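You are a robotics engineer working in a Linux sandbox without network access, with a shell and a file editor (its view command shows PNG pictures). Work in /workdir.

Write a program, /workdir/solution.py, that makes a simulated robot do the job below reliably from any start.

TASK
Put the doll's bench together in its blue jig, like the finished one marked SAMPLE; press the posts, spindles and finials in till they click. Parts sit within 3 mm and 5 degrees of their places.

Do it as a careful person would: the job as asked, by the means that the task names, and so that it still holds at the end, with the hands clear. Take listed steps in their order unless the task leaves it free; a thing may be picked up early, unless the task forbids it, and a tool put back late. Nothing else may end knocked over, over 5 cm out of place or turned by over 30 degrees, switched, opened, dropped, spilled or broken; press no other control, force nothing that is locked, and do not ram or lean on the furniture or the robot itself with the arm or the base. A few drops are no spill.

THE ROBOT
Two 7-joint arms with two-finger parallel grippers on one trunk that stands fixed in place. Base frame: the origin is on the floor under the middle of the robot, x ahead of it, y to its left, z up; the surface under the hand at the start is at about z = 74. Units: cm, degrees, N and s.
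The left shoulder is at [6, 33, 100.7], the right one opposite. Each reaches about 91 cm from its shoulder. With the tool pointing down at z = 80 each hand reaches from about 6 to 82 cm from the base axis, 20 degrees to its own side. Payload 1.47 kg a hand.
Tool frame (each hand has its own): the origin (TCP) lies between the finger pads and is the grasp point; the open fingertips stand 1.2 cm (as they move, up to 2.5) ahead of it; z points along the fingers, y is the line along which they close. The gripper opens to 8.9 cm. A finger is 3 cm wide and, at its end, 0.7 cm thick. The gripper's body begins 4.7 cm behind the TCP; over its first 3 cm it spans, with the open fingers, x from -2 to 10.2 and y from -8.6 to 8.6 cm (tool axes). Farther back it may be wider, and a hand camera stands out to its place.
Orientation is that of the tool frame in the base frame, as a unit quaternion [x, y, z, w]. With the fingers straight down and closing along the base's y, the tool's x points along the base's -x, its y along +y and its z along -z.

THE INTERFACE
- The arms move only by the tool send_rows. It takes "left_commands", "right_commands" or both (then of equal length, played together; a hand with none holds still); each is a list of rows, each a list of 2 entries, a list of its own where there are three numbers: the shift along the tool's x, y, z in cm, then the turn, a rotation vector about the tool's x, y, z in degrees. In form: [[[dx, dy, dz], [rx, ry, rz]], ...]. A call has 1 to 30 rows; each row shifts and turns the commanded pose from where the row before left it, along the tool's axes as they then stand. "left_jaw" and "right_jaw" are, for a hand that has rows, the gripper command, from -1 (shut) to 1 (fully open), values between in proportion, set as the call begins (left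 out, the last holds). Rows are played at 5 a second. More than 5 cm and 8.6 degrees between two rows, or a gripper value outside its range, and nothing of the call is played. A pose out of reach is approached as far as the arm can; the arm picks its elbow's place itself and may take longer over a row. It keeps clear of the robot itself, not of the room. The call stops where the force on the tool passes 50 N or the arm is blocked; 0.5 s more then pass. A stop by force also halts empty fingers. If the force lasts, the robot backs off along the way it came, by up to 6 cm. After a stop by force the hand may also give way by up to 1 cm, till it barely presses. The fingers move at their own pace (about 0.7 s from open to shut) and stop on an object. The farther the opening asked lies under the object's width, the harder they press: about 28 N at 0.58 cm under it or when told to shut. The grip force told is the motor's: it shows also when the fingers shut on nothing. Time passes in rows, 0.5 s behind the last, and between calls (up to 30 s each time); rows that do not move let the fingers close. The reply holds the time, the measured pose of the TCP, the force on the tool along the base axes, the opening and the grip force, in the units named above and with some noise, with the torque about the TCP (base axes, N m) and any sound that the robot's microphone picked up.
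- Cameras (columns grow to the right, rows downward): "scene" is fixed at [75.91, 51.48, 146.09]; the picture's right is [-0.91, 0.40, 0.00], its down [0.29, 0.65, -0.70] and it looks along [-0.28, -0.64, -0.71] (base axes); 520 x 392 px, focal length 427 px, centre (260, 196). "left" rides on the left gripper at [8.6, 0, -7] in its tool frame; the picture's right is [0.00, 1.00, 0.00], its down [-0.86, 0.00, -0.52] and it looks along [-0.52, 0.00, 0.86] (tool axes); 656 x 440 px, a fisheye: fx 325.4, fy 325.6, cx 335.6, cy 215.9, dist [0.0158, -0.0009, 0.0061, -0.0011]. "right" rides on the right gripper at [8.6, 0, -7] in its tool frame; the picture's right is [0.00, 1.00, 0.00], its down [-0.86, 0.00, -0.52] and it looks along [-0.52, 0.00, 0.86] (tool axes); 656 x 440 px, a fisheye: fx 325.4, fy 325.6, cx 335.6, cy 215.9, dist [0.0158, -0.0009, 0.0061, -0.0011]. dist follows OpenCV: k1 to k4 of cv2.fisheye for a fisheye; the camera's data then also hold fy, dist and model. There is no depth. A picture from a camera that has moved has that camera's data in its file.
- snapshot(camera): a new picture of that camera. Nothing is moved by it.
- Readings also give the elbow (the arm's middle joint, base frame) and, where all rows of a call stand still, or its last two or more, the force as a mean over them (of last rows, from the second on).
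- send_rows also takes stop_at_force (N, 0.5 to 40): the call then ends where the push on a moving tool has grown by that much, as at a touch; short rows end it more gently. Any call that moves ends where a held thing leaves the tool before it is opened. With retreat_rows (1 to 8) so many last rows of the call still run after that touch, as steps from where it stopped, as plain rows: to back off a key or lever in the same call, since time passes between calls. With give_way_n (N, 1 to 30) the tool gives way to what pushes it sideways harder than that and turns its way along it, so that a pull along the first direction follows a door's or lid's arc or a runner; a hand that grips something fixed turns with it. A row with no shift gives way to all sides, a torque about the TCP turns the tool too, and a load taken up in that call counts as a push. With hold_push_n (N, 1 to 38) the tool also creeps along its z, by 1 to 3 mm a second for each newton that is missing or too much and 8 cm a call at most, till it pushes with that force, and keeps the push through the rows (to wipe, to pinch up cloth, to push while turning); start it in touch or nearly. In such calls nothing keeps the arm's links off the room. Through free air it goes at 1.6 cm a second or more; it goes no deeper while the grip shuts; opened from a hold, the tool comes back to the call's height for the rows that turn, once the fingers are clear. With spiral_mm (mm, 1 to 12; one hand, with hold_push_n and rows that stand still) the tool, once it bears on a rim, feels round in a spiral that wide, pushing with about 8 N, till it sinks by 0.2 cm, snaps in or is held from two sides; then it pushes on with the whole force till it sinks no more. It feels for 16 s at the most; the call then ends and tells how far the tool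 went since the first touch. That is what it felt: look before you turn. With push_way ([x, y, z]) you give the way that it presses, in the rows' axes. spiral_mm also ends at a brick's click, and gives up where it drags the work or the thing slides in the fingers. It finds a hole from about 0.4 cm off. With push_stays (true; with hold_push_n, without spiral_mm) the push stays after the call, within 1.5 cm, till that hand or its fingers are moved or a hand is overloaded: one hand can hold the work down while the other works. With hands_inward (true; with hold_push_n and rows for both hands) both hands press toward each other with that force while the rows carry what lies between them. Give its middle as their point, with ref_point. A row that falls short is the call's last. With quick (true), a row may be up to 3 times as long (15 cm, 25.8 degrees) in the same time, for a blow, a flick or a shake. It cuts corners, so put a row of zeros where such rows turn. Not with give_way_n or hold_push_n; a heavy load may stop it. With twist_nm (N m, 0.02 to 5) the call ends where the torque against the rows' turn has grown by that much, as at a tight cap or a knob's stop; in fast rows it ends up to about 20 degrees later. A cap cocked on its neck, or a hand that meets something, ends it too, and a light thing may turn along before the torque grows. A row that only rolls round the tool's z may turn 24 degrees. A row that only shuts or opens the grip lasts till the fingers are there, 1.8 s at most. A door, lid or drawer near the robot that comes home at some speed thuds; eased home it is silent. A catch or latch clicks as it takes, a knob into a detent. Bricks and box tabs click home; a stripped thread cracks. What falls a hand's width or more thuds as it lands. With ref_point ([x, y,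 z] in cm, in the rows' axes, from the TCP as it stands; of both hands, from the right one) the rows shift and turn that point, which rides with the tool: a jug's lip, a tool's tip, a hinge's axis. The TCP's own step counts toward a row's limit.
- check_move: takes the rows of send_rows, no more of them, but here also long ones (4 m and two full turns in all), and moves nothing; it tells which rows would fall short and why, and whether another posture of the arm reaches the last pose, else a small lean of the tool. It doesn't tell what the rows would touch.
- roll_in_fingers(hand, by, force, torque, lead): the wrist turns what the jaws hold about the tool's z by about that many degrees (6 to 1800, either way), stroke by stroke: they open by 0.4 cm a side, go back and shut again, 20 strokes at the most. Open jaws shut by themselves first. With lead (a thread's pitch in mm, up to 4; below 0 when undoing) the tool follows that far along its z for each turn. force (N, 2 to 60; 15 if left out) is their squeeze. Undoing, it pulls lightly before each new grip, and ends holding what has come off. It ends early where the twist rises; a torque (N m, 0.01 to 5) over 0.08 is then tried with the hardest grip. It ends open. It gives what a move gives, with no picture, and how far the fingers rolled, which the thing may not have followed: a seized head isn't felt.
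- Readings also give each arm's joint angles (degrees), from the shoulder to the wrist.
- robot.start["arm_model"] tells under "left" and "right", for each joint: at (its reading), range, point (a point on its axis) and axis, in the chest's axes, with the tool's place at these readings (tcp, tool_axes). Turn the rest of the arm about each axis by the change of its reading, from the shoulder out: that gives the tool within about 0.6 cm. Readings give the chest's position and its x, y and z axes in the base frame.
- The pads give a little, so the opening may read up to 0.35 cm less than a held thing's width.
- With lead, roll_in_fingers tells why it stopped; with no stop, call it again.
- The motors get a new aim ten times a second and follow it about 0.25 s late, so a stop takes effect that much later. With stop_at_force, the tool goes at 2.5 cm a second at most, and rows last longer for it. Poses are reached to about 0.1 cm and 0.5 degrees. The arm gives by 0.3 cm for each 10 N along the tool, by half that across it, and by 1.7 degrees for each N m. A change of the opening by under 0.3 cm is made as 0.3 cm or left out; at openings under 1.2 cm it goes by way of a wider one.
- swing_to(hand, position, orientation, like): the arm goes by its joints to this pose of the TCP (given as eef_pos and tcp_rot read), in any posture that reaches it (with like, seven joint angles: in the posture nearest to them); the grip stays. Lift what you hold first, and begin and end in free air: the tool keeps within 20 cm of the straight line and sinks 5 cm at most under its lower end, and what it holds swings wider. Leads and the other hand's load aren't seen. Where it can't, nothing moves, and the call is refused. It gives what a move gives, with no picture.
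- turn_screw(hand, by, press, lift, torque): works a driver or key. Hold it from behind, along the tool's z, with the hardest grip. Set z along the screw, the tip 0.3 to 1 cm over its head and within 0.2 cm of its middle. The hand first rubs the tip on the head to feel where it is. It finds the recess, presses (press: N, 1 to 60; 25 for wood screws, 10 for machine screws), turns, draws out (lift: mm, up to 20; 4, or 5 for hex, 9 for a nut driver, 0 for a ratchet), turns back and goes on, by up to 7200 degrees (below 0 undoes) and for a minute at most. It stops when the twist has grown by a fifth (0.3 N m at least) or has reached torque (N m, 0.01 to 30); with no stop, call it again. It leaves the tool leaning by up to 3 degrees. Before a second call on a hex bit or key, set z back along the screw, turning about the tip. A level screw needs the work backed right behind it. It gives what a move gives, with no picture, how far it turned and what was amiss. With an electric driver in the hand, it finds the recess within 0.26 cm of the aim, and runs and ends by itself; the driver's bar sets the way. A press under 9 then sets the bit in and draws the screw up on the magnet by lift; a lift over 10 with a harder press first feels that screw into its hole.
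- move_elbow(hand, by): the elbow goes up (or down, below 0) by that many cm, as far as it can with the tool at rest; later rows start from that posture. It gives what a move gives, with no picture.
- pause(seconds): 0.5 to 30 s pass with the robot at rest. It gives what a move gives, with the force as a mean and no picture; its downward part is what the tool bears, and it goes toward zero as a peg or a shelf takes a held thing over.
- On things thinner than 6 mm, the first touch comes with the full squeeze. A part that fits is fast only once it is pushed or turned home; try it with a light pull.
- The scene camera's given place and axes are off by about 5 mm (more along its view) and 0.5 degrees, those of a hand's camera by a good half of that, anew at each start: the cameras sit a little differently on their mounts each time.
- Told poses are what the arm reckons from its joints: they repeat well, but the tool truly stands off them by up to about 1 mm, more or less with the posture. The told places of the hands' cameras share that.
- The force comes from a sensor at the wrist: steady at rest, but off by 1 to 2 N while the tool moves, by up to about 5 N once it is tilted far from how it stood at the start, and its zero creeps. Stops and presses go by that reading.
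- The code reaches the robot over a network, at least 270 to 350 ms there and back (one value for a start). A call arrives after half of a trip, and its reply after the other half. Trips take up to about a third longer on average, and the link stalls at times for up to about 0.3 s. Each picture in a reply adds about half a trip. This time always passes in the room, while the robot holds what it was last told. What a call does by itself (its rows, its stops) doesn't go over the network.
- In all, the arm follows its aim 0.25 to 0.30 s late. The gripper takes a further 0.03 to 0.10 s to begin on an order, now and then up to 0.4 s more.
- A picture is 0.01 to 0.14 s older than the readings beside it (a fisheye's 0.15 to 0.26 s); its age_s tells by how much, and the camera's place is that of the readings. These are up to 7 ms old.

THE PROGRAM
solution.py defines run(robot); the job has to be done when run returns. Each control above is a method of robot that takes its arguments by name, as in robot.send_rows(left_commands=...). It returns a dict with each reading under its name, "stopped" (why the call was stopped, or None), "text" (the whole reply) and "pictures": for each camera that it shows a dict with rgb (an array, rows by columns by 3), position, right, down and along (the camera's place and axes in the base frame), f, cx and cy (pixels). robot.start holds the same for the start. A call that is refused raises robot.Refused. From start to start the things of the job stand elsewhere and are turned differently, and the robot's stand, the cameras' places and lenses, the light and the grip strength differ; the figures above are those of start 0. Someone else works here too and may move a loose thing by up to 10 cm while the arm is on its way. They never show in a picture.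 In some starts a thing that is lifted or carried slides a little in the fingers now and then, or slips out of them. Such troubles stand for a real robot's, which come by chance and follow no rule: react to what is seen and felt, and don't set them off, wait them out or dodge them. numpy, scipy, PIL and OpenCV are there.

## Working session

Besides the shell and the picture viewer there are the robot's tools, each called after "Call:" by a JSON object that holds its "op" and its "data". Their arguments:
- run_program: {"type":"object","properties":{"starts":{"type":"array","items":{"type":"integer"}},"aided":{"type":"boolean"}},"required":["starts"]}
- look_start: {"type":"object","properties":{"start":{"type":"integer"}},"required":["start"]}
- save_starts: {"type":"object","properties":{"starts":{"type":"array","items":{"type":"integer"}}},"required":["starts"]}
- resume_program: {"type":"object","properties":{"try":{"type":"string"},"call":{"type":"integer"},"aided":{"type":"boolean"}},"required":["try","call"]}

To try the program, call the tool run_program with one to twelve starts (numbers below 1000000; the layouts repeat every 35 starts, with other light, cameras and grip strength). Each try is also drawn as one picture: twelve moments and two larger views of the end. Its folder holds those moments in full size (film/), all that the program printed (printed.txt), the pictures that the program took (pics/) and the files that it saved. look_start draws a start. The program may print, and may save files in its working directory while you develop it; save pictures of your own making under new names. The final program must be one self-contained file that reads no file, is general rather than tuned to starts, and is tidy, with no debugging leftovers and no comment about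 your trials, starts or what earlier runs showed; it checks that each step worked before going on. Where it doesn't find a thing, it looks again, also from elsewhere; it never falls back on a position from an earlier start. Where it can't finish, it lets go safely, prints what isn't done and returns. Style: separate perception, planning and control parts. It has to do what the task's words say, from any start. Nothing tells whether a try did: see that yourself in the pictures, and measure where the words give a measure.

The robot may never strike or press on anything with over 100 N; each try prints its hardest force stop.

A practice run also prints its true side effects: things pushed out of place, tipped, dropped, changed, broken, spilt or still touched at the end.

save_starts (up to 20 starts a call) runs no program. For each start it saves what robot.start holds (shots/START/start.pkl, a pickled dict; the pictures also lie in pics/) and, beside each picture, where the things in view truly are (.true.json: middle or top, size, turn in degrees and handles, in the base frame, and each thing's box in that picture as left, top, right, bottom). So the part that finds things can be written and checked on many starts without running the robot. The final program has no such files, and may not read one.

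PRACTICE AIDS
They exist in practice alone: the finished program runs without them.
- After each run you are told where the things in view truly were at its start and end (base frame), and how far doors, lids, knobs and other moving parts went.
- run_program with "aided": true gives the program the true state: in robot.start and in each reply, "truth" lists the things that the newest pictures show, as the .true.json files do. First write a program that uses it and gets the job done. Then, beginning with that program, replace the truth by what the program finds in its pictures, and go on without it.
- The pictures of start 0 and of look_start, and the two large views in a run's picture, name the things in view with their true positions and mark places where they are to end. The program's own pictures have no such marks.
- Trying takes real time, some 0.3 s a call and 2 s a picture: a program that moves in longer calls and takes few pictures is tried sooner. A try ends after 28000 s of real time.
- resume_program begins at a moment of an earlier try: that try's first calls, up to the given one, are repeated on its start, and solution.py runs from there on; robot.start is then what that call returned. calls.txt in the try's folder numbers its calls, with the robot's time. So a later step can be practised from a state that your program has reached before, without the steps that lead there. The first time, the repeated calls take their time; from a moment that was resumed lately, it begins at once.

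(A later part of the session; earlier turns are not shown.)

View /workdir/view/m.png

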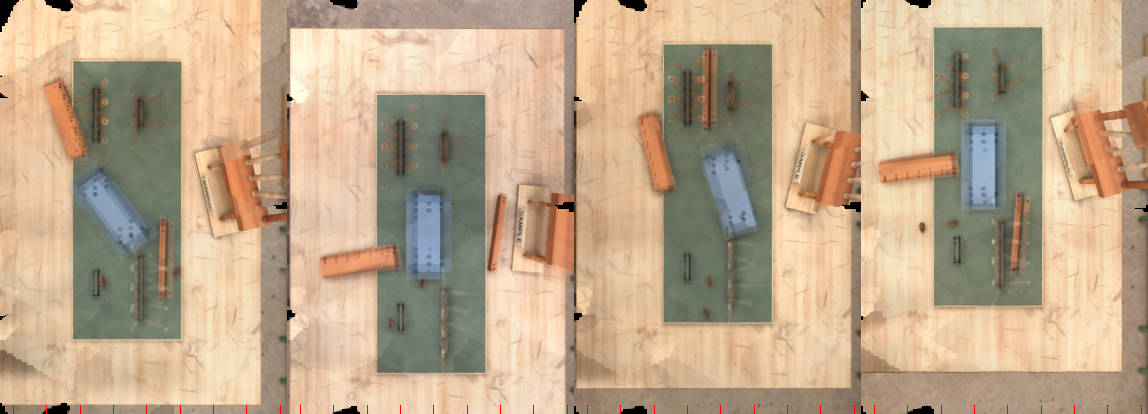

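```bash
cd /workdir && wc -l src/*.py dev/trace.py && cat src/a_geo.py src/b1_view.py
```

```text
   143 src/a_geo.py
   240 src/b1_view.py
   195 src/b2_fit.py
   215 src/b3_find.py
   305 src/c1_plan.py
   159 src/c2_grasp.py
   226 src/c3_scene.py
   214 src/d_ctl.py
   209 src/e1_look.py
   248 src/e2_job.py
    74 dev/trace.py
  2228 total
"""Assembles the doll's bench in its jig: legs, seat, posts, spindles, crest rail, finials.

The file has five parts: geometry, perception, planning, control and the job itself.
Lengths are in cm, angles in degrees, and poses are 4 x 4 matrices in the base frame.
"""
from collections import Counter
from dataclasses import dataclass, field, replace
from functools import lru_cache
from itertools import product
from typing import NamedTuple

import cv2
import numpy as np
from scipy.linalg import block_diag
from scipy.ndimage import grey_dilation, maximum_filter1d
from scipy.spatial.transform import Rotation

# ======================================================================================
# Geometry
# ======================================================================================

X, Y, Z = np.eye(3)


def norm(v):
    return np.sqrt(np.einsum("...i,...i", v, v))


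def largest(v):
    """The largest of the three components."""
    return np.maximum(np.maximum(v[..., 0], v[..., 1]), v[..., 2])


def unit(v):
    v = np.asarray(v, float)
    return v / np.maximum(norm(v), 1e-12)[..., None]


def turn(vector):
    """Rotation matrix of a rotation vector in degrees."""
    return Rotation.from_rotvec(np.asarray(vector, float), degrees=True).as_matrix()


def turn_vector(rotation):
    return Rotation.from_matrix(rotation).as_rotvec(degrees=True)


def pose(position=(0, 0, 0), rotation=np.eye(3)):
    frame = np.eye(4)
    frame[:3, :3], frame[:3, 3] = rotation, position
    return frame


def inverse(frame):
    return pose(-frame[:3, :3].T @ frame[:3, 3], frame[:3, :3].T)


def place(frame, points):
    """Points given in a frame, expressed in that frame's parent."""
    return np.asarray(points, float) @ frame[:3, :3].T + frame[:3, 3]


def shifted(frame, by):
    return pose(frame[:3, 3] + by, frame[:3, :3])


def heading(angle):
    return np.array([np.cos(np.radians(angle)), np.sin(np.radians(angle)), 0.0])


def bearing(vector):
    return np.degrees(np.arctan2(vector[1], vector[0]))


def angle_between(a, b):
    return np.degrees(np.arccos(np.clip(unit(a) @ unit(b), -1, 1)))


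def turn_onto(a, b):
    """The smallest rotation that takes direction a to direction b."""
    axis = np.cross(a, b)
    if np.linalg.norm(axis) < 1e-9:
        axis = np.cross(a, X if abs(unit(a)[0]) < 0.9 else Y)
    return turn(unit(axis) * angle_between(a, b))


def axes_from(y, z):
    """Rotation whose second and third columns are y and z."""
    z = unit(z)
    y = unit(y - (y @ z) * z)
    return np.column_stack([np.cross(y, z), y, z])


def distance(a, b):
    """How far two poses lie apart: (cm, degrees)."""
    return (np.linalg.norm(a[:3, 3] - b[:3, 3]),
            np.linalg.norm(turn_vector(a[:3, :3].T @ b[:3, :3])))


def turn_angles(poses, frame):
    """By how many degrees each of the poses is turned from the frame."""
    return np.degrees(Rotation.from_matrix(poses[:, :3, :3] @ frame[:3, :3].T).magnitude())


def between(a, b, step=4.5, step_angle=7.5):
    """Evenly spaced poses from a (left out) to b."""
    span, angle = distance(a, b)
    count = max(1, int(np.ceil(max(span / step, angle / step_angle))))
    swing = turn_vector(a[:3, :3].T @ b[:3, :3])
    return [pose(a[:3, 3] + (b[:3, 3] - a[:3, 3]) * t, a[:3, :3] @ turn(swing * t))
            for t in np.arange(1, count + 1) / count]


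def pointing(azimuth, lean=0.0):
    """Tool rotation with level jaws: fingers lean towards the azimuth, camera behind them."""
    return turn(Z * azimuth) @ turn(-Y * lean) @ np.diag([-1.0, 1.0, -1.0])


@dataclass
class Solid:
    """An obstacle: a box with half sizes, swollen by a radius."""
    frame: np.ndarray
    half: np.ndarray
    radius: float = 0.0

    @staticmethod
    def capsule(a, b, radius):
        return Solid(pose((a + b) / 2, turn_onto(Z, b - a)), Z * np.linalg.norm(b - a) / 2, radius)

    def distances(self, points):
        excess = np.abs((points - self.frame[:3, 3]) @ self.frame[:3, :3]) - self.half
        return norm(np.maximum(excess, 0)) + np.minimum(largest(excess), 0) - self.radius

    def hides(self, eye, points):
        """Which of the points lie behind this solid, seen from the eye."""
        start, rays = (eye - self.frame[:3, 3]) @ self.frame[:3, :3], (points - eye) @ self.frame[:3, :3]
        rays = np.where(np.abs(rays) < 1e-9, 1e-9, rays)
        half = self.half + 0.9 * self.radius
        one, other = (half - start) / rays, (-half - start) / rays
        enter, leave = largest(np.minimum(one, other)), -largest(-np.maximum(one, other))
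        return (enter < leave) & (enter < 0.99) & (leave > 0)


# ======================================================================================
# Perception: pictures and shapes
# ======================================================================================

OUTLINE, CREASE, RIM = range(3)


# Materials: least and most warmth (red over blue), and least and most pinkness (both over green),
# counted from the tint of the mat.
BROWN = np.array([0.39, 3.0, -0.3, 1.0])
DUSKY = np.array([0.27, 3.0, -0.1, 1.0])
PALE = np.array([0.14, 0.8, -0.1, 0.5])
BLUE = np.array([-3.0, -0.13, -0.1, 1.0])
GREEN = np.array([-0.15, 0.12, -0.2, 0.16])
GREY = np.array([-0.1, 0.14, 0.05, 0.3])


def likeness(tints, material):
    """From 0 to 1, how well the tints suit the material."""
    inside = np.minimum(tints - material[..., 0::2], material[..., 1::2] - tints)
    fits = np.clip(0.5 + inside / 0.1, 0, 1)
    return fits[..., 0] * fits[..., 1]


@dataclass
class Camera:
    """What has been learnt about a hand's camera."""
    mount: np.ndarray = field(default_factory=pose)     # its true place, in its told frame
    mat_tint: np.ndarray = field(default_factory=lambda: np.zeros(2))


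class View:
    """A picture from a hand's fisheye camera, and where it was taken."""

    def __init__(self, picture, camera, blockers=()):
        axes = np.array([picture["right"], picture["down"], picture["along"]], float).T
        self.told = pose(picture["position"], Rotation.from_matrix(axes).as_matrix())
        self.camera, self.blockers = camera, list(blockers)
        self.correction = pose()    # how far the arm stood off its told place
        self.slack = (0.0, 0.0)     # by how much (cm, degrees) a fit may correct that
        self.focal = np.array([picture["f"], picture["fy"]], float)
        self.centre = np.array([picture["cx"], picture["cy"]], float)
        self.distortion = [*picture["dist"][::-1], 1.0]
        self.image = cv2.GaussianBlur(picture["rgb"].astype(np.float32), (0, 0), 0.6)

    @property
    def frame(self):
        return self.correction @ self.told @ self.camera.mount

    @property
    def eye(self):
        return self.frame[:3, 3]

    def project(self, points):
        local = place(inverse(self.frame), points)
        aside = np.maximum(norm(local[..., :2]), 1e-9)
        angle = np.arctan2(aside, local[..., 2])
        scale = angle * np.polyval(self.distortion, angle ** 2) / aside
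        return local[..., :2] * scale[..., None] * self.focal + self.centre

    def shows(self, points, blockers=()):
        """Which of the points lie within the picture and in the open."""
        pixels = self.project(points)
        seen = ((pixels > 4) & (pixels < np.array(self.image.shape[1::-1]) - 5)).all(-1)
        seen &= norm(pixels - self.centre) < 335
        for solid in [*self.blockers, *blockers]:
            seen &= ~solid.hides(self.eye, points)
        return seen

    def colours(self, pixels):
        flat = pixels.reshape(len(pixels), -1, 2).astype(np.float32)
        found = cv2.remap(self.image, flat, None, cv2.INTER_LINEAR, borderMode=cv2.BORDER_REPLICATE)
        return found.reshape(*pixels.shape[:-1], 3)

    def tints(self, colours):
        """Warmth and pinkness of colours, whatever their brightness and the camera's cast."""
        tints = np.log(colours + 6.0) @ np.float32([[1, 1], [0, -2], [-1, 1]]) - self.camera.mat_tint
        return np.where(colours[..., :1] > 238, np.maximum(tints, [0.25, 0.1]), tints)  # glare: wood


class Edges(NamedTuple):
    """Points on the edges of a shape, as they show from some place."""
    points: np.ndarray
    directions: np.ndarray
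    outward: np.ndarray
    kinds: np.ndarray
    materials: np.ndarray

    @staticmethod
    def of(pieces, material):
        """From pieces (points, direction, outward side, kind)."""
        vectors = [np.vstack([np.broadcast_to(piece[k], piece[0].shape) for piece in pieces])
                   for k in range(3)]
        kinds = np.concatenate([[piece[3]] * len(piece[0]) for piece in pieces])
        return Edges(*vectors, kinds, np.tile(material, (len(kinds), 1)))

    def only(self, which):
        return Edges(*(column[which] for column in self))

    def placed(self, frame):
        return self._replace(points=place(frame, self.points), outward=self.outward @ frame[:3, :3].T,
                             directions=self.directions @ frame[:3, :3].T)


@lru_cache(maxsize=400)
def edges_from(shape, eye):
    return shape.edges(np.array(eye))


def edges_of(shape, frame, eye):
    """The edges of a shape in this frame that show from about where the eye is."""
    return edges_from(shape, tuple(np.round(2 * place(inverse(frame), eye)) / 2 + 0.01)).placed(frame)


class Block:
    """A box about its middle, with round holes (x, y, radius) in its top and bottom."""

    def __init__(self, name, size, material, top=(), bottom=()):
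        self.name, self.half, self.material = name, np.array(size) / 2, material
        self.middle = np.zeros(3)
        self.top, self.bottom = (np.array(holes, float).reshape(-1, 3) for holes in (top, bottom))

    def solids(self, frame, margin=0.0):
        return [Solid(frame, self.half, margin)]

    def lies(self):
        """The ways in which it may lie along x: (rotation, length, width, height)."""
        span, width, height = 2 * self.half
        ways = [(turn(Z * yaw) @ turn(X * roll), span, width, height)
                for roll in (0, 180) for yaw in ((0, 180) if self.top[:, 1].sum() else (0,))]
        return ways + [(turn(X * roll), span, height, width) for roll in (90, -90) if height > width]

    def edges(self, eye):
        found = []
        for a, b, c in ((0, 1, 2), (1, 2, 0), (2, 0, 1)):
            along, first, second = np.eye(3)[[a, b, c]]
            count = int(2.2 * (2 * self.half[a]) ** 0.85) + 3
            spots = np.linspace(0.15 - self.half[a], self.half[a] - 0.15, count)[:, None]
            for one, other in ((1, 1), (1, -1), (-1, 1), (-1, -1)):
                corner = one * first * self.half[b] + other * second * self.half[c]
                facing = np.array([one * first, other * second]) @ unit(eye - corner)
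                if facing.max() > 0 and (facing.min() < 0 or facing.min() > 0.15):
                    found.append((corner + spots * along, along, one * first + other * second,
                                  CREASE if facing.min() > 0 else OUTLINE))
        ring = np.array([heading(angle) for angle in range(0, 360, 24)])
        for side, holes in ((1, self.top), (-1, self.bottom)):
            for x, y, radius in holes:
                middle = np.array([x, y, side * self.half[2]])
                if side * unit(eye - middle)[2] > 0.25:
                    found.append((middle + radius * ring, np.cross(Z, ring), -ring, RIM))
        return Edges.of(found, self.material)


class Lathe:
    """A turned part along z from its lower tip, given by (height, radius) pairs."""

    def __init__(self, name, profile, material, tint):
        self.name, self.profile = name, np.array(profile, float)
        self.material, self.tint = material, np.array(tint)
        self.length, self.radius = self.profile.max(0)
        self.middle = Z * self.length / 2

    def solids(self, frame, margin=0.0):
        half = np.array([0, 0, self.length / 2 - 0.6 * self.radius])
        return [Solid(frame @ pose(self.middle), half, self.radius + margin)]

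    def lies(self):
        return [(turn(Z * yaw) @ turn(Y * 90), self.length, 2 * self.radius, 2 * self.radius)
                for yaw in (0, 180)]

    def radius_at(self, heights):
        return np.interp(heights, *self.profile.T, left=0, right=0)

    def edges(self, eye):
        corners = np.vstack([[0, 0], self.profile, [self.length, 0]])
        slopes = unit(np.diff(corners, axis=0))     # (up, out) along each piece of the profile
        away, towards = np.hypot(*eye[:2]), np.arctan2(eye[1], eye[0])
        found = []
        for start, end, (up, out) in zip(corners, corners[1:], slopes):
            cosine = (start[1] - out * (start[0] - eye[2]) / max(up, 1e-6)) / max(away, 1e-6)
            count = int(np.linalg.norm(end - start) / 0.16 + 0.5)
            if abs(cosine) < 1 and count:
                spots = start + (end - start) * (np.arange(count)[:, None] + 0.5) / count
                for side in (-1, 1):
                    radial = heading(np.degrees(towards + side * np.arccos(cosine)))
                    found.append((spots[:, :1] * Z + spots[:, 1:] * radial, up * Z + out * radial,
                                  up * radial - out * Z, OUTLINE))
        angles = towards + np.radians(np.arange(6, 360, 12))
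        ring = np.column_stack([np.cos(angles), np.sin(angles), 0 * angles])
        for (height, radius), before, after in zip(self.profile, slopes, slopes[1:]):
            points = height * Z + radius * ring
            normals = [up * ring - out * Z for up, out in (before, after)]
            grazed = np.prod([((eye - points) * normal).sum(1) for normal in normals], 0) < 0
            found.append((points[grazed], np.cross(Z, ring[grazed]), sum(normals)[grazed], OUTLINE))
        edges = Edges.of(found, self.material)
        beside = edges.points + 0.03 * unit(edges.outward)
        rays = beside[:, None] + unit(beside - eye)[:, None] * np.linspace(-6, 6, 121)[:, None]
        return edges.only((np.hypot(rays[..., 0], rays[..., 1]) >= self.radius_at(rays[..., 2])).all(1))


class Group:
    """Shapes that stand at fixed places to one another, given as (shape, frame) pairs."""

    def __init__(self, members):
        self.members, self.middle = members, np.zeros(3)

    def solids(self, frame, margin=0.0):
        return [solid for shape, own in self.members for solid in shape.solids(frame @ own, margin)]

    def edges(self, eye):
        solids, found = self.solids(pose()), []
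        for (shape, frame), own in zip(self.members, solids):
            edges = edges_of(shape, frame, eye)
            hidden = [solid.hides(eye, edges.points) for solid in solids if solid is not own]
            found.append(edges.only(~np.any(hidden, 0)) if hidden else edges)
        return Edges(*map(np.concatenate, zip(*found)))


LEG_SPOTS = [(x, y) for x in (-8, 8) for y in (-1.8, 1.8)]
BACK_SPOTS = [(x, 0.43 if abs(x) == 10 else 0.33) for x in (-10, -6.6, -3.3, 0, 3.3, 6.6, 10)]
JIG = Block("jig", (24, 9, 3.4), BLUE, top=[(x, y, 0.615) for x, y in LEG_SPOTS])
SEAT = Block("seat", (23, 5.8, 1.6), BROWN, top=[(x, 1.9, radius) for x, radius in BACK_SPOTS],
             bottom=[(x, y, 0.41) for x, y in LEG_SPOTS])
RAIL = Block("crest rail", (22.6, 1.6, 2.6), BROWN, top=[(-10, 0, 0.32), (10, 0, 0.32)],
             bottom=[(x, 0, radius) for x, radius in BACK_SPOTS])
LEG = Lathe("leg", [
    (0, 0.41), (0.19, 0.59), (3.28, 0.6), (3.29, 0.65), (3.49, 0.75), (3.81, 0.59), (5.0, 0.75),
    (5.84, 0.81), (6.38, 0.73), (6.84, 0.6), (7.12, 0.78), (7.8, 0.76), (7.81, 0.4), (8.72, 0.39),
    (8.9, 0.22)], BROWN, (0.91, 0.11))
POST = Lathe("post", [
    (0, 0.28), (0.17, 0.44), (1.04, 0.45), (1.05, 0.74), (1.34, 0.75), (1.8, 0.6), (2.12, 0.69),
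    (2.44, 0.74), (5.32, 0.73), (5.76, 0.6), (6.07, 0.56), (6.44, 0.73), (6.83, 0.55), (8.04, 0.7),
    (8.05, 0.44), (8.73, 0.44), (8.9, 0.3)], BROWN, (0.85, 0.31))
SPINDLE = Lathe("spindle", [
    (0, 0.19), (0.13, 0.34), (1.04, 0.35), (1.05, 0.59), (1.4, 0.6), (1.66, 0.54), (2.15, 0.6),
    (4.41, 0.6), (5.01, 0.45), (5.34, 0.52), (5.68, 0.42), (8.0, 0.35), (8.76, 0.35), (8.9, 0.22)],
    PALE, (0.27, 0.19))
FINIAL = Lathe("finial", [
    (0, 0.2), (0.15, 0.35), (0.79, 0.35), (0.8, 0.68), (1.04, 0.68), (1.18, 0.63), (1.5, 0.74),
    (1.9, 0.77), (2.3, 0.74), (2.78, 0.51), (3.0, 0.15)], DUSKY, (0.52, 0.28))
```

```bash
cd /workdir && cat src/b2_fit.py src/b3_find.py
```

```text
# ======================================================================================
# Perception: fitting shapes to pictures
# ======================================================================================

SAMPLING = 0.5      # pixels between the colours read across an edge


def modes(shift, twist, axes=np.eye(3)):
    """The six ways of being off (shift, turn in radians), as columns one spread long."""
    return block_diag(axes * shift, axes * np.radians(twist))


def motion(step, pivot):
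    """The move by a step (shift, turn in radians about the pivot)."""
    rotation = turn(np.degrees(step[3:]))
    return pose(pivot + step[:3] - rotation @ pivot, rotation)


@dataclass
class Guess:
    """A shape at a pose that may be off by the spreads (shift in cm, turn in degrees)."""
    shape: object
    frame: np.ndarray
    shift: object = 0.2
    twist: object = 2.0
    axes: np.ndarray = field(default_factory=lambda: np.eye(3))     # along which they count
    pivot: np.ndarray = field(default_factory=lambda: np.zeros(3))  # in the shape's frame
    support: float = 0.0    # share of the edges in view that the pictures bear out
    seen: int = 0           # number of edge points in view

    @property
    def middle(self):
        return place(self.frame, self.shape.middle)

    @property
    def evidence(self):
        return (self.support - 0.4) * self.seen

    def solids(self, margin=0.0):
        return self.shape.solids(self.frame, margin)

    def modes(self):
        return modes(self.shift, self.twist, self.axes)

    def move(self, amounts):
        self.frame = motion(self.modes() @ amounts, place(self.frame, self.pivot)) @ self.frame


class Probe:
    """The colours of a view along short lines across the edges of a guess."""

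    def __init__(self, view, guess, blockers, reach):
        frame, self.view = guess.frame, view
        edges = edges_of(guess.shape, frame, view.eye)
        across = np.cross(unit(edges.points - view.eye), unit(edges.directions))
        keep = view.shows(edges.points, blockers) & (np.linalg.norm(across, axis=1) > 0.25)
        across = unit(across) * np.sign((across * edges.outward).sum(1, keepdims=True))
        self.points, self.across, self.kinds = edges.points[keep], across[keep], edges.kinds[keep]
        self.pixel = np.linalg.norm(self.points - view.eye, axis=1, keepdims=True) / view.focal[0]
        self.slopes = self.slopes_about(place(frame, guess.pivot)) @ guess.modes()
        self.offsets = np.arange(-reach, reach + SAMPLING / 2, SAMPLING)
        self.scores = self.contrast = np.zeros((0, len(self.offsets)))
        if keep.any():
            self._read(edges.materials[keep, None])

    def slopes_about(self, pivot):
        """By how many pixels the edge points move for a shift, and for a turn about the pivot."""
        return np.hstack([self.across, np.cross(self.points - pivot, self.across)]) / self.pixel

    def _read(self, materials):
        view, margin = self.view, 4
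        middle = view.project(self.points)
        step = view.project(self.points + self.pixel * self.across) - middle
        offsets = self.offsets[0] + SAMPLING * np.arange(-margin, len(self.offsets) + margin)
        colours = view.colours(middle[:, None] + offsets[:, None] * step[:, None])
        like = likeness(view.tints(colours), materials)
        inside, outside = like[:, :-2 * margin], like[:, 2 * margin:]
        change = colours[:, margin + 1:1 - margin] - colours[:, margin - 1:-1 - margin]
        self.contrast = norm(change)
        strength = np.tanh(self.contrast / (0.16 * colours[:, margin:-margin].mean(-1) + 8))
        sharpest = maximum_filter1d(self.contrast, 7, axis=1)
        strength *= (self.contrast / (sharpest + 1e-6)) ** 2
        kinds = self.kinds[:, None]
        self.scores = strength * inside * np.select(
            [kinds == OUTLINE, kinds == CREASE], [1 - 0.5 * outside, 0.6 * outside],
            change.sum(-1) < 0)

    def rate(self, amounts, blur):
        """How well the edges would be borne out after each of these moves of the guess."""
        scores = grey_dilation(self.scores, structure=-(np.arange(-8, 9)[None] / blur / 4) ** 2)
        index = np.rint((amounts @ self.slopes.T - self.offsets[0]) / SAMPLING).astype(int)
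        index = np.clip(index, 0, len(self.offsets) - 1)
        return scores[np.arange(len(scores)), index].sum(1)

    def matches(self, blur):
        """For each point, the offset in pixels of the edge that suits it best, and its score."""
        rows = np.arange(len(self.scores))
        left, middle, right = self.contrast[:, :-2], self.contrast[:, 1:-1], self.contrast[:, 2:]
        scores = self.scores[:, 1:-1] * ((middle >= left) & (middle > right))
        best = (scores / (1 + (self.offsets[1:-1] / blur) ** 2)).argmax(1)
        left, middle, right = left[rows, best], middle[rows, best], right[rows, best]
        fraction = np.clip((right - left) / np.maximum(4 * middle - 2 * left - 2 * right, 1e-6), -1, 1)
        return self.offsets[1:-1][best] + SAMPLING * fraction, scores[rows, best]


def search(guess, views, blockers):
    """Moves a guess to where its edges are best borne out, within its spreads."""
    chance, moved = np.random.default_rng(0), np.zeros(6)
    for scale in (1.0, 0.3):
        probes = [Probe(view, guess, blockers, 1) for view in views]
        blurs = [np.linalg.norm(probe.slopes, axis=1) for probe in probes]
        if not sum(map(len, blurs)):
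            break
        blur = scale * np.percentile(np.concatenate(blurs), 80)
        probes = [Probe(view, guess, blockers, np.ceil(min(3 * blur + 2, 45))) for view in views]
        probes = [probe for probe in probes if len(probe.points)]
        count = sum(len(probe.points) for probe in probes)
        best = np.zeros((1, 6))
        for narrowing in (1.2, 0.5, 0.25, 0.12):
            tries = best[chance.integers(len(best), size=500)]
            tries = np.vstack([best, tries + scale * narrowing * chance.normal(size=tries.shape)])
            rating = sum(probe.rate(tries, max(blur * narrowing / 3, 0.7)) for probe in probes)
            best = tries[np.argsort(0.008 * ((tries + moved) ** 2).sum(1) - rating / count)[:10]]
        guess.move(best[0])
        moved += best[0]
    return moved


def fit(guesses, views, blockers=(), mount=(0.0, 0.0)):
    """Brings the guesses into line with the views.

    Each view may give way by its slack. With mount (cm, degrees) the place of the camera on its
    hand is corrected as well.
    """
    def in_front(guess):
        return sum((other.solids() for other in guesses if other is not guess), list(blockers))

    # The unknowns, in units of their spreads: six for each guess, each view and the mount, and
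    # one for each guess by which blur makes its outline seem wider or narrower.
    count = len(guesses) + len(views) + 1
    size, camera = 6 * count + len(guesses), views[0].camera
    total = np.zeros(size)
    for g, guess in enumerate(guesses):
        total[6 * g:6 * g + 6] = search(guess, views, in_front(guess))
    for v, view in enumerate(views, len(guesses)):
        shift = view.eye - place(inverse(view.correction), view.eye)
        so_far = [*shift, *np.radians(turn_vector(view.correction[:3, :3]))]
        total[6 * v:6 * v + 6] = np.linalg.pinv(modes(*view.slack)) @ so_far
    for reach, blur in ((4, 2.5), (3, 1.5), (2.5, 1.0), (2.5, 1.0)):
        pieces = [(np.zeros((0, size)), [], [], [])]
        for (g, guess), (v, view) in product(enumerate(guesses), enumerate(views, len(guesses))):
            probe = Probe(view, guess, in_front(guess), reach)
            if len(probe.points):
                block, own = np.zeros((len(probe.points), size)), -probe.slopes_about(view.eye)
                block[:, 6 * g:6 * g + 6] = probe.slopes
                block[:, 6 * v:6 * v + 6] = own @ modes(*view.slack)
                block[:, 6 * count - 6:6 * count] = own @ modes(*mount, view.frame[:3, :3])
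                block[:, 6 * count + g] = 0.15 * (probe.kinds == OUTLINE)
                pieces.append((block, *probe.matches(blur), [g] * len(block)))
        rows, offsets, scores, owners = map(np.concatenate, zip(*pieces))
        total[6 * count:] = 0
        step = np.zeros(size)
        for _ in range(6):
            weights = scores / (1 + ((offsets - rows @ step) / (0.6 * blur)) ** 2) ** 2
            step = np.linalg.solve(rows.T * weights @ rows + np.eye(size),
                                   rows.T * weights @ offsets - total)
        total += step
        amounts = step[:6 * count].reshape(count, 6)
        borne_out = (scores > 0.25) & (np.abs(offsets - rows @ step) < 1.0)
        for g, guess in enumerate(guesses):
            guess.move(amounts[g])
            guess.seen = int((owners == g).sum())
            guess.support = borne_out[owners == g].sum() / max(guess.seen, 1)
        for view, own in zip(views, amounts[len(guesses):]):
            view.correction = motion(modes(*view.slack) @ own, view.eye) @ view.correction
        camera.mount = camera.mount @ motion(modes(*mount) @ amounts[-1], np.zeros(3))


def register(view, guess, slack, blockers=()):
    """Corrects a view so that it agrees on the guess; False if it doesn't bear the guess out."""
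    own = replace(guess, shift=0.4, twist=1.0, axes=np.eye(3))
    fit([own], [view], blockers)
    view.correction = guess.frame @ inverse(own.frame) @ view.correction
    view.slack = slack
    return own.support > 0.5 and own.seen > 60


def calibrate(guess, views):
    """Finds how a camera sits on its hand, from views of one thing at different angles."""
    views = [view for view in views if register(view, guess, (0.04, 0.1))]
    if len(views) < 3:
        return False
    for _ in range(2):
        fit([guess], views, mount=(0.3, 0.4))
    return guess.support > 0.7
# ======================================================================================
# Perception: finding the things on the table
# ======================================================================================

TABLE_TOP, MAT_THICKNESS, RACK_HEIGHT = 74.0, 1.0, 1.6
CELL = 0.3
AREA = np.array([[26.0, -62.0], [92.0, 62.0]])      # the part of the table that the arms reach
UNSEEN = Solid(pose([AREA[1, 0] + 22, 0, TABLE_TOP]), np.array([20, 100, 25]))


class Overview:
    """What a set of views shows on level planes above the table."""

    def __init__(self, views):
        self.views, self.layers = views, {}
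        self.grid = np.stack(np.meshgrid(*[np.arange(*ends, CELL) for ends in AREA.T]), -1)
        self.taken = np.zeros(self.grid.shape[:2], bool)

    def points(self, height):
        return np.dstack([self.grid, np.full(self.taken.shape, height)])

    def layer(self, height):
        """For each view, the tints on the plane at this height, and how much they count."""
        if height not in self.layers:
            points, layer = self.points(height), []
            for view in self.views:
                few = points[1::3, 1::3]
                steep = np.clip(4 * unit(view.eye - few)[..., 2] - 2, 0.01, 1)
                weight = cv2.resize(view.shows(few) * steep, self.taken.shape[::-1])
                layer.append((view.tints(view.colours(view.project(points))), weight))
            self.layers[height] = layer
        return self.layers[height]

    def share(self, height, *materials):
        """For each cell not yet taken, the share of the views that show one of the materials."""
        layer = self.layer(height)
        votes = sum(weight * np.max([likeness(tints, m) for m in materials], 0) for tints, weight in layer)
        return np.float32(~self.taken * votes / (sum(weight for _, weight in layer) + 0.02))

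    def take(self, guess):
        """Marks the cells under a thing as explained."""
        for solid in guess.solids(0.6):
            self.taken |= solid.distances(self.points(solid.frame[2, 3])) < 0

    def matches(self, shares, length, width, least):
        """Places (position, yaw) where a patch of this size stands out by at least so much."""
        reach = int((max(length, width) / 2 + 2) / CELL)
        offsets = np.stack(np.meshgrid(*[np.arange(-reach, reach + 1) * CELL] * 2), -1)
        yaws = np.arange(0, 180, np.clip(60 * width / length, 4, 30)) if length > width else [0]
        scores = []
        for yaw in yaws:
            beyond = (np.abs(offsets @ turn(Z * yaw)[:2, :2]) - [length / 2, width / 2]).max(-1)
            inside, ring = beyond < 0, (beyond > 0.5) & (beyond < 1.3)
            scores.append(cv2.filter2D(shares, -1, inside / inside.sum() - ring / ring.sum()))
        best = np.max(scores, 0)
        peaks = np.argwhere((best > least) & (best == cv2.dilate(best, np.ones((9, 9)))))
        for row, column in sorted(peaks, key=lambda peak: -best[tuple(peak)])[:16]:
            if not self.taken[row, column]:
                yield self.grid[row, column], yaws[np.argmax([s[row, column] for s in scores])]

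    def patches(self, mask, least_width, low, high):
        """Boxes between two heights round the patches of a mask, the largest first."""
        brush = np.ones((int(least_width / CELL),) * 2)
        mask = cv2.morphologyEx(np.uint8(mask), cv2.MORPH_OPEN, brush)
        outlines = cv2.findContours(mask, cv2.RETR_EXTERNAL, cv2.CHAIN_APPROX_SIMPLE)[0]
        for outline in sorted(outlines, key=cv2.contourArea, reverse=True):
            middle, size, yaw = cv2.minAreaRect(outline)
            frame = pose([*AREA[0] + CELL * np.array(middle), (low + high) / 2], turn(Z * yaw))
            yield Solid(frame, np.array([*CELL * (np.array(size) + 1), high - low]) / 2)

    def views_of(self, position):
        """The best few views of a place, all from one camera."""
        views = sorted(self.views, key=lambda view: np.linalg.norm(view.eye - position)
                       - 100 * view.shows(position[None])[0])
        return [view for view in views if view.camera is views[0].camera][:3]


def balance(views):
    """Learns a camera's colour cast from the mat, the greenest thing on the table."""
    points = Overview(views).points(TABLE_TOP)[::3, ::3].reshape(-1, 3)
    colours = np.vstack([view.colours(view.project(points[view.shows(points)])) for view in views])
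    tints = views[0].tints(colours[(colours[:, 1] > 50) & (colours[:, 0] < 200)])
    middle = np.median(tints[tints[:, 1] < np.percentile(tints[:, 1], 10)], 0)
    for _ in range(4):
        middle = np.median(tints[np.linalg.norm(tints - middle, axis=1) < 0.09], 0)
    views[0].camera.mat_tint = views[0].camera.mat_tint + middle


@dataclass
class Room:
    """What lies under and round the parts."""
    mat: Solid
    racks: list

    @property
    def mat_top(self):
        return self.mat.frame[2, 3] + self.mat.half[2]

    def floor(self, points):
        """Height of the mat or the table under the points."""
        level = np.asarray(points) * [1, 1, 0] + Z * self.mat.frame[2, 3]
        return self.mat_top - MAT_THICKNESS * (self.mat.distances(level) > 0)

    def solids(self, sunk=0.0):
        """The mat and the table, which may be taken as lying lower, and what stands fixed."""
        table = Solid(pose([70, 0, self.mat_top - MAT_THICKNESS - 5]), np.array([50, 100, 5]))
        return [replace(floor, frame=shifted(floor.frame, -sunk * Z))
                for floor in (table, self.mat)] + [UNSEEN, *self.racks]


def lying_guesses(shape, position, yaw, floor):
    """The ways in which a shape may lie at this place, on a floor that may have a step."""
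    frame = pose([*position[:2], 0], turn(Z * yaw))
    for rotation, length, width, height in shape.lies():
        spots = np.array(list(product(*np.linspace(-0.5, 0.5, 9) * [[length], [width]], [0])))
        plane = np.linalg.lstsq(spots + Z, floor(place(frame, spots)), rcond=None)[0]
        slope = turn_onto(Z, [-plane[0], -plane[1] * isinstance(shape, Block), 1])
        rest = frame @ pose(Z * (plane[2] + height / 2), slope)
        stepped = abs(plane[0]) + abs(plane[1]) > 1e-3
        twist = [7 if stepped else 1.5, 2 if stepped else 1, 45 / length + 1]
        yield Guess(shape, rest @ pose(rotation @ -shape.middle, rotation), [0.4, 0.3, 0.2], twist,
                    rest[:3, :3], shape.middle)


def stands(part):
    return isinstance(part.shape, Lathe) and part.frame[2, 2] > 0.7


def overturned(part):
    return isinstance(part.shape, Block) and part.frame[2, 2] < 0.7


def best_of(guesses, views, blockers=()):
    """Fits rival guesses, and returns the one that the views bear out best."""
    guesses = list(guesses)
    for guess in guesses:
        fit([guess], views, blockers)
    return max(guesses, key=lambda guess: guess.evidence)


def kind_of_rod(points, views):
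    """The kind of rod whose colour shows at these points."""
    tints = np.vstack([view.tints(view.colours(view.project(points)))[view.shows(points)] for view in views])
    if not len(tints):
        return None
    return min((LEG, POST, SPINDLE), key=lambda rod: np.linalg.norm(rod.tint - np.median(tints, 0)))


def find_jig(overview, assembly, last=None):
    """The jig with what has been built on it, or None; it has turned by less than 90 degrees."""
    height = TABLE_TOP + MAT_THICKNESS + JIG.half[2] if last is None else last[2, 3]
    back, frames = (X, []) if last is None else (last[:3, 1], [last])
    for shape, own in assembly.members:
        if shape in (JIG, SEAT):
            shares = overview.share(height + own[2, 3] + shape.half[2], shape.material)
            for position, yaw in list(overview.matches(shares, *2 * shape.half[:2], 0.15))[:3]:
                frames.append(pose([*position, height], turn(Z * (yaw + 180 * (heading(yaw + 90) @ back < 0)))))
    guesses = [Guess(assembly, frame, [0.5, 0.5, 0.3], [0.5, 0.5, 2]) for frame in frames]
    for guess in guesses:
        fit([guess], overview.views_of(guess.middle))
        if guess.support > 0.7:
            break
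    return max((guess for guess in guesses if guess.support > 0.4), key=lambda guess: guess.evidence, default=None)


def proposals(overview, room, shape):
    """For each place where the shape may be, the rival guesses at how it stands or lies."""
    level = room.mat_top + 0.4
    if isinstance(shape, Block):
        shares = overview.share(level + shape.half[2], BROWN)
        for position, yaw in overview.matches(shares, *2 * shape.half[:2], 0.45):
            yield list(lying_guesses(shape, position, yaw, room.floor))
    elif shape is FINIAL:
        for material in (BROWN, DUSKY):
            for position, yaw in overview.matches(overview.share(level, material), 2.2, 1.2, 0.35):
                yield [guess for skew in (-30, 0, 30, 90)
                       for guess in lying_guesses(shape, position, yaw + skew, room.floor)]
    else:
        shares = np.min([overview.share(level + up, BROWN, PALE) for up in (1.6, 3, 4.6, 6.6)], 0)
        for position, _ in overview.matches(shares, 0.9, 0.9, 0.3):
            points = [*position, level] + np.linspace(2, 7, 6)[:, None] * Z
            if kind_of_rod(points, overview.views_of(points[2])) is shape:
                yield [Guess(shape, pose([*position, room.mat_top + 0.1]), [0.25, 0.25, 0.1], 0.7)]
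        shares = overview.share(level, shape.material)
        for position, yaw in overview.matches(shares, shape.length, 1.2, 0.45):
            points = [*position, level] + np.linspace(-3, 3, 7)[:, None] * heading(yaw)
            if kind_of_rod(points, overview.views_of(points[3])) is shape:
                yield list(lying_guesses(shape, position, yaw, room.floor))


def find_things(overview, bench, wanted):
    """The room, and up to the wanted number of loose parts of each shape."""
    mat_top, loose = bench.frame[2, 3] - JIG.half[2], []
    green = np.uint8(overview.share(mat_top, GREEN, BLUE) > 0.6)
    green = cv2.morphologyEx(cv2.medianBlur(green, 7), cv2.MORPH_CLOSE, np.ones((21, 21)))
    room = Room(next(overview.patches(green, 5, mat_top - 3, mat_top)), [])
    overview.take(bench)
    for shape in (SEAT, RAIL, LEG, POST, SPINDLE, FINIAL):
        found = []
        for guesses in proposals(overview, room, shape) if wanted[shape] else ():
            known = [solid for thing in [bench, *loose, *found] for solid in thing.solids()]
            guess = best_of(guesses, overview.views_of(guesses[0].middle), known)
            if guess.support > 0.45 and guess.seen > 25 and UNSEEN.distances(guess.middle) > 4:
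                found.append(guess)
                overview.take(guess)
            if sum(guess.support > 0.65 for guess in found) >= wanted[shape]:
                break
        loose += sorted(found, key=lambda guess: -guess.support)[:wanted[shape]]
    ground = overview.points(mat_top - 1.5)
    grey = (overview.share(mat_top + 1.0, GREY) > 0.45) & (room.mat.distances(ground) < -1.2)
    for part in filter(stands, loose):
        grey |= np.linalg.norm(overview.grid - part.middle[:2], axis=-1) < 1.4
    grey = cv2.morphologyEx(cv2.medianBlur(np.uint8(grey), 5), cv2.MORPH_CLOSE, np.ones((13, 13)))
    room.racks = list(overview.patches(grey, 1.3, mat_top, mat_top + RACK_HEIGHT))
    return room, loose
```

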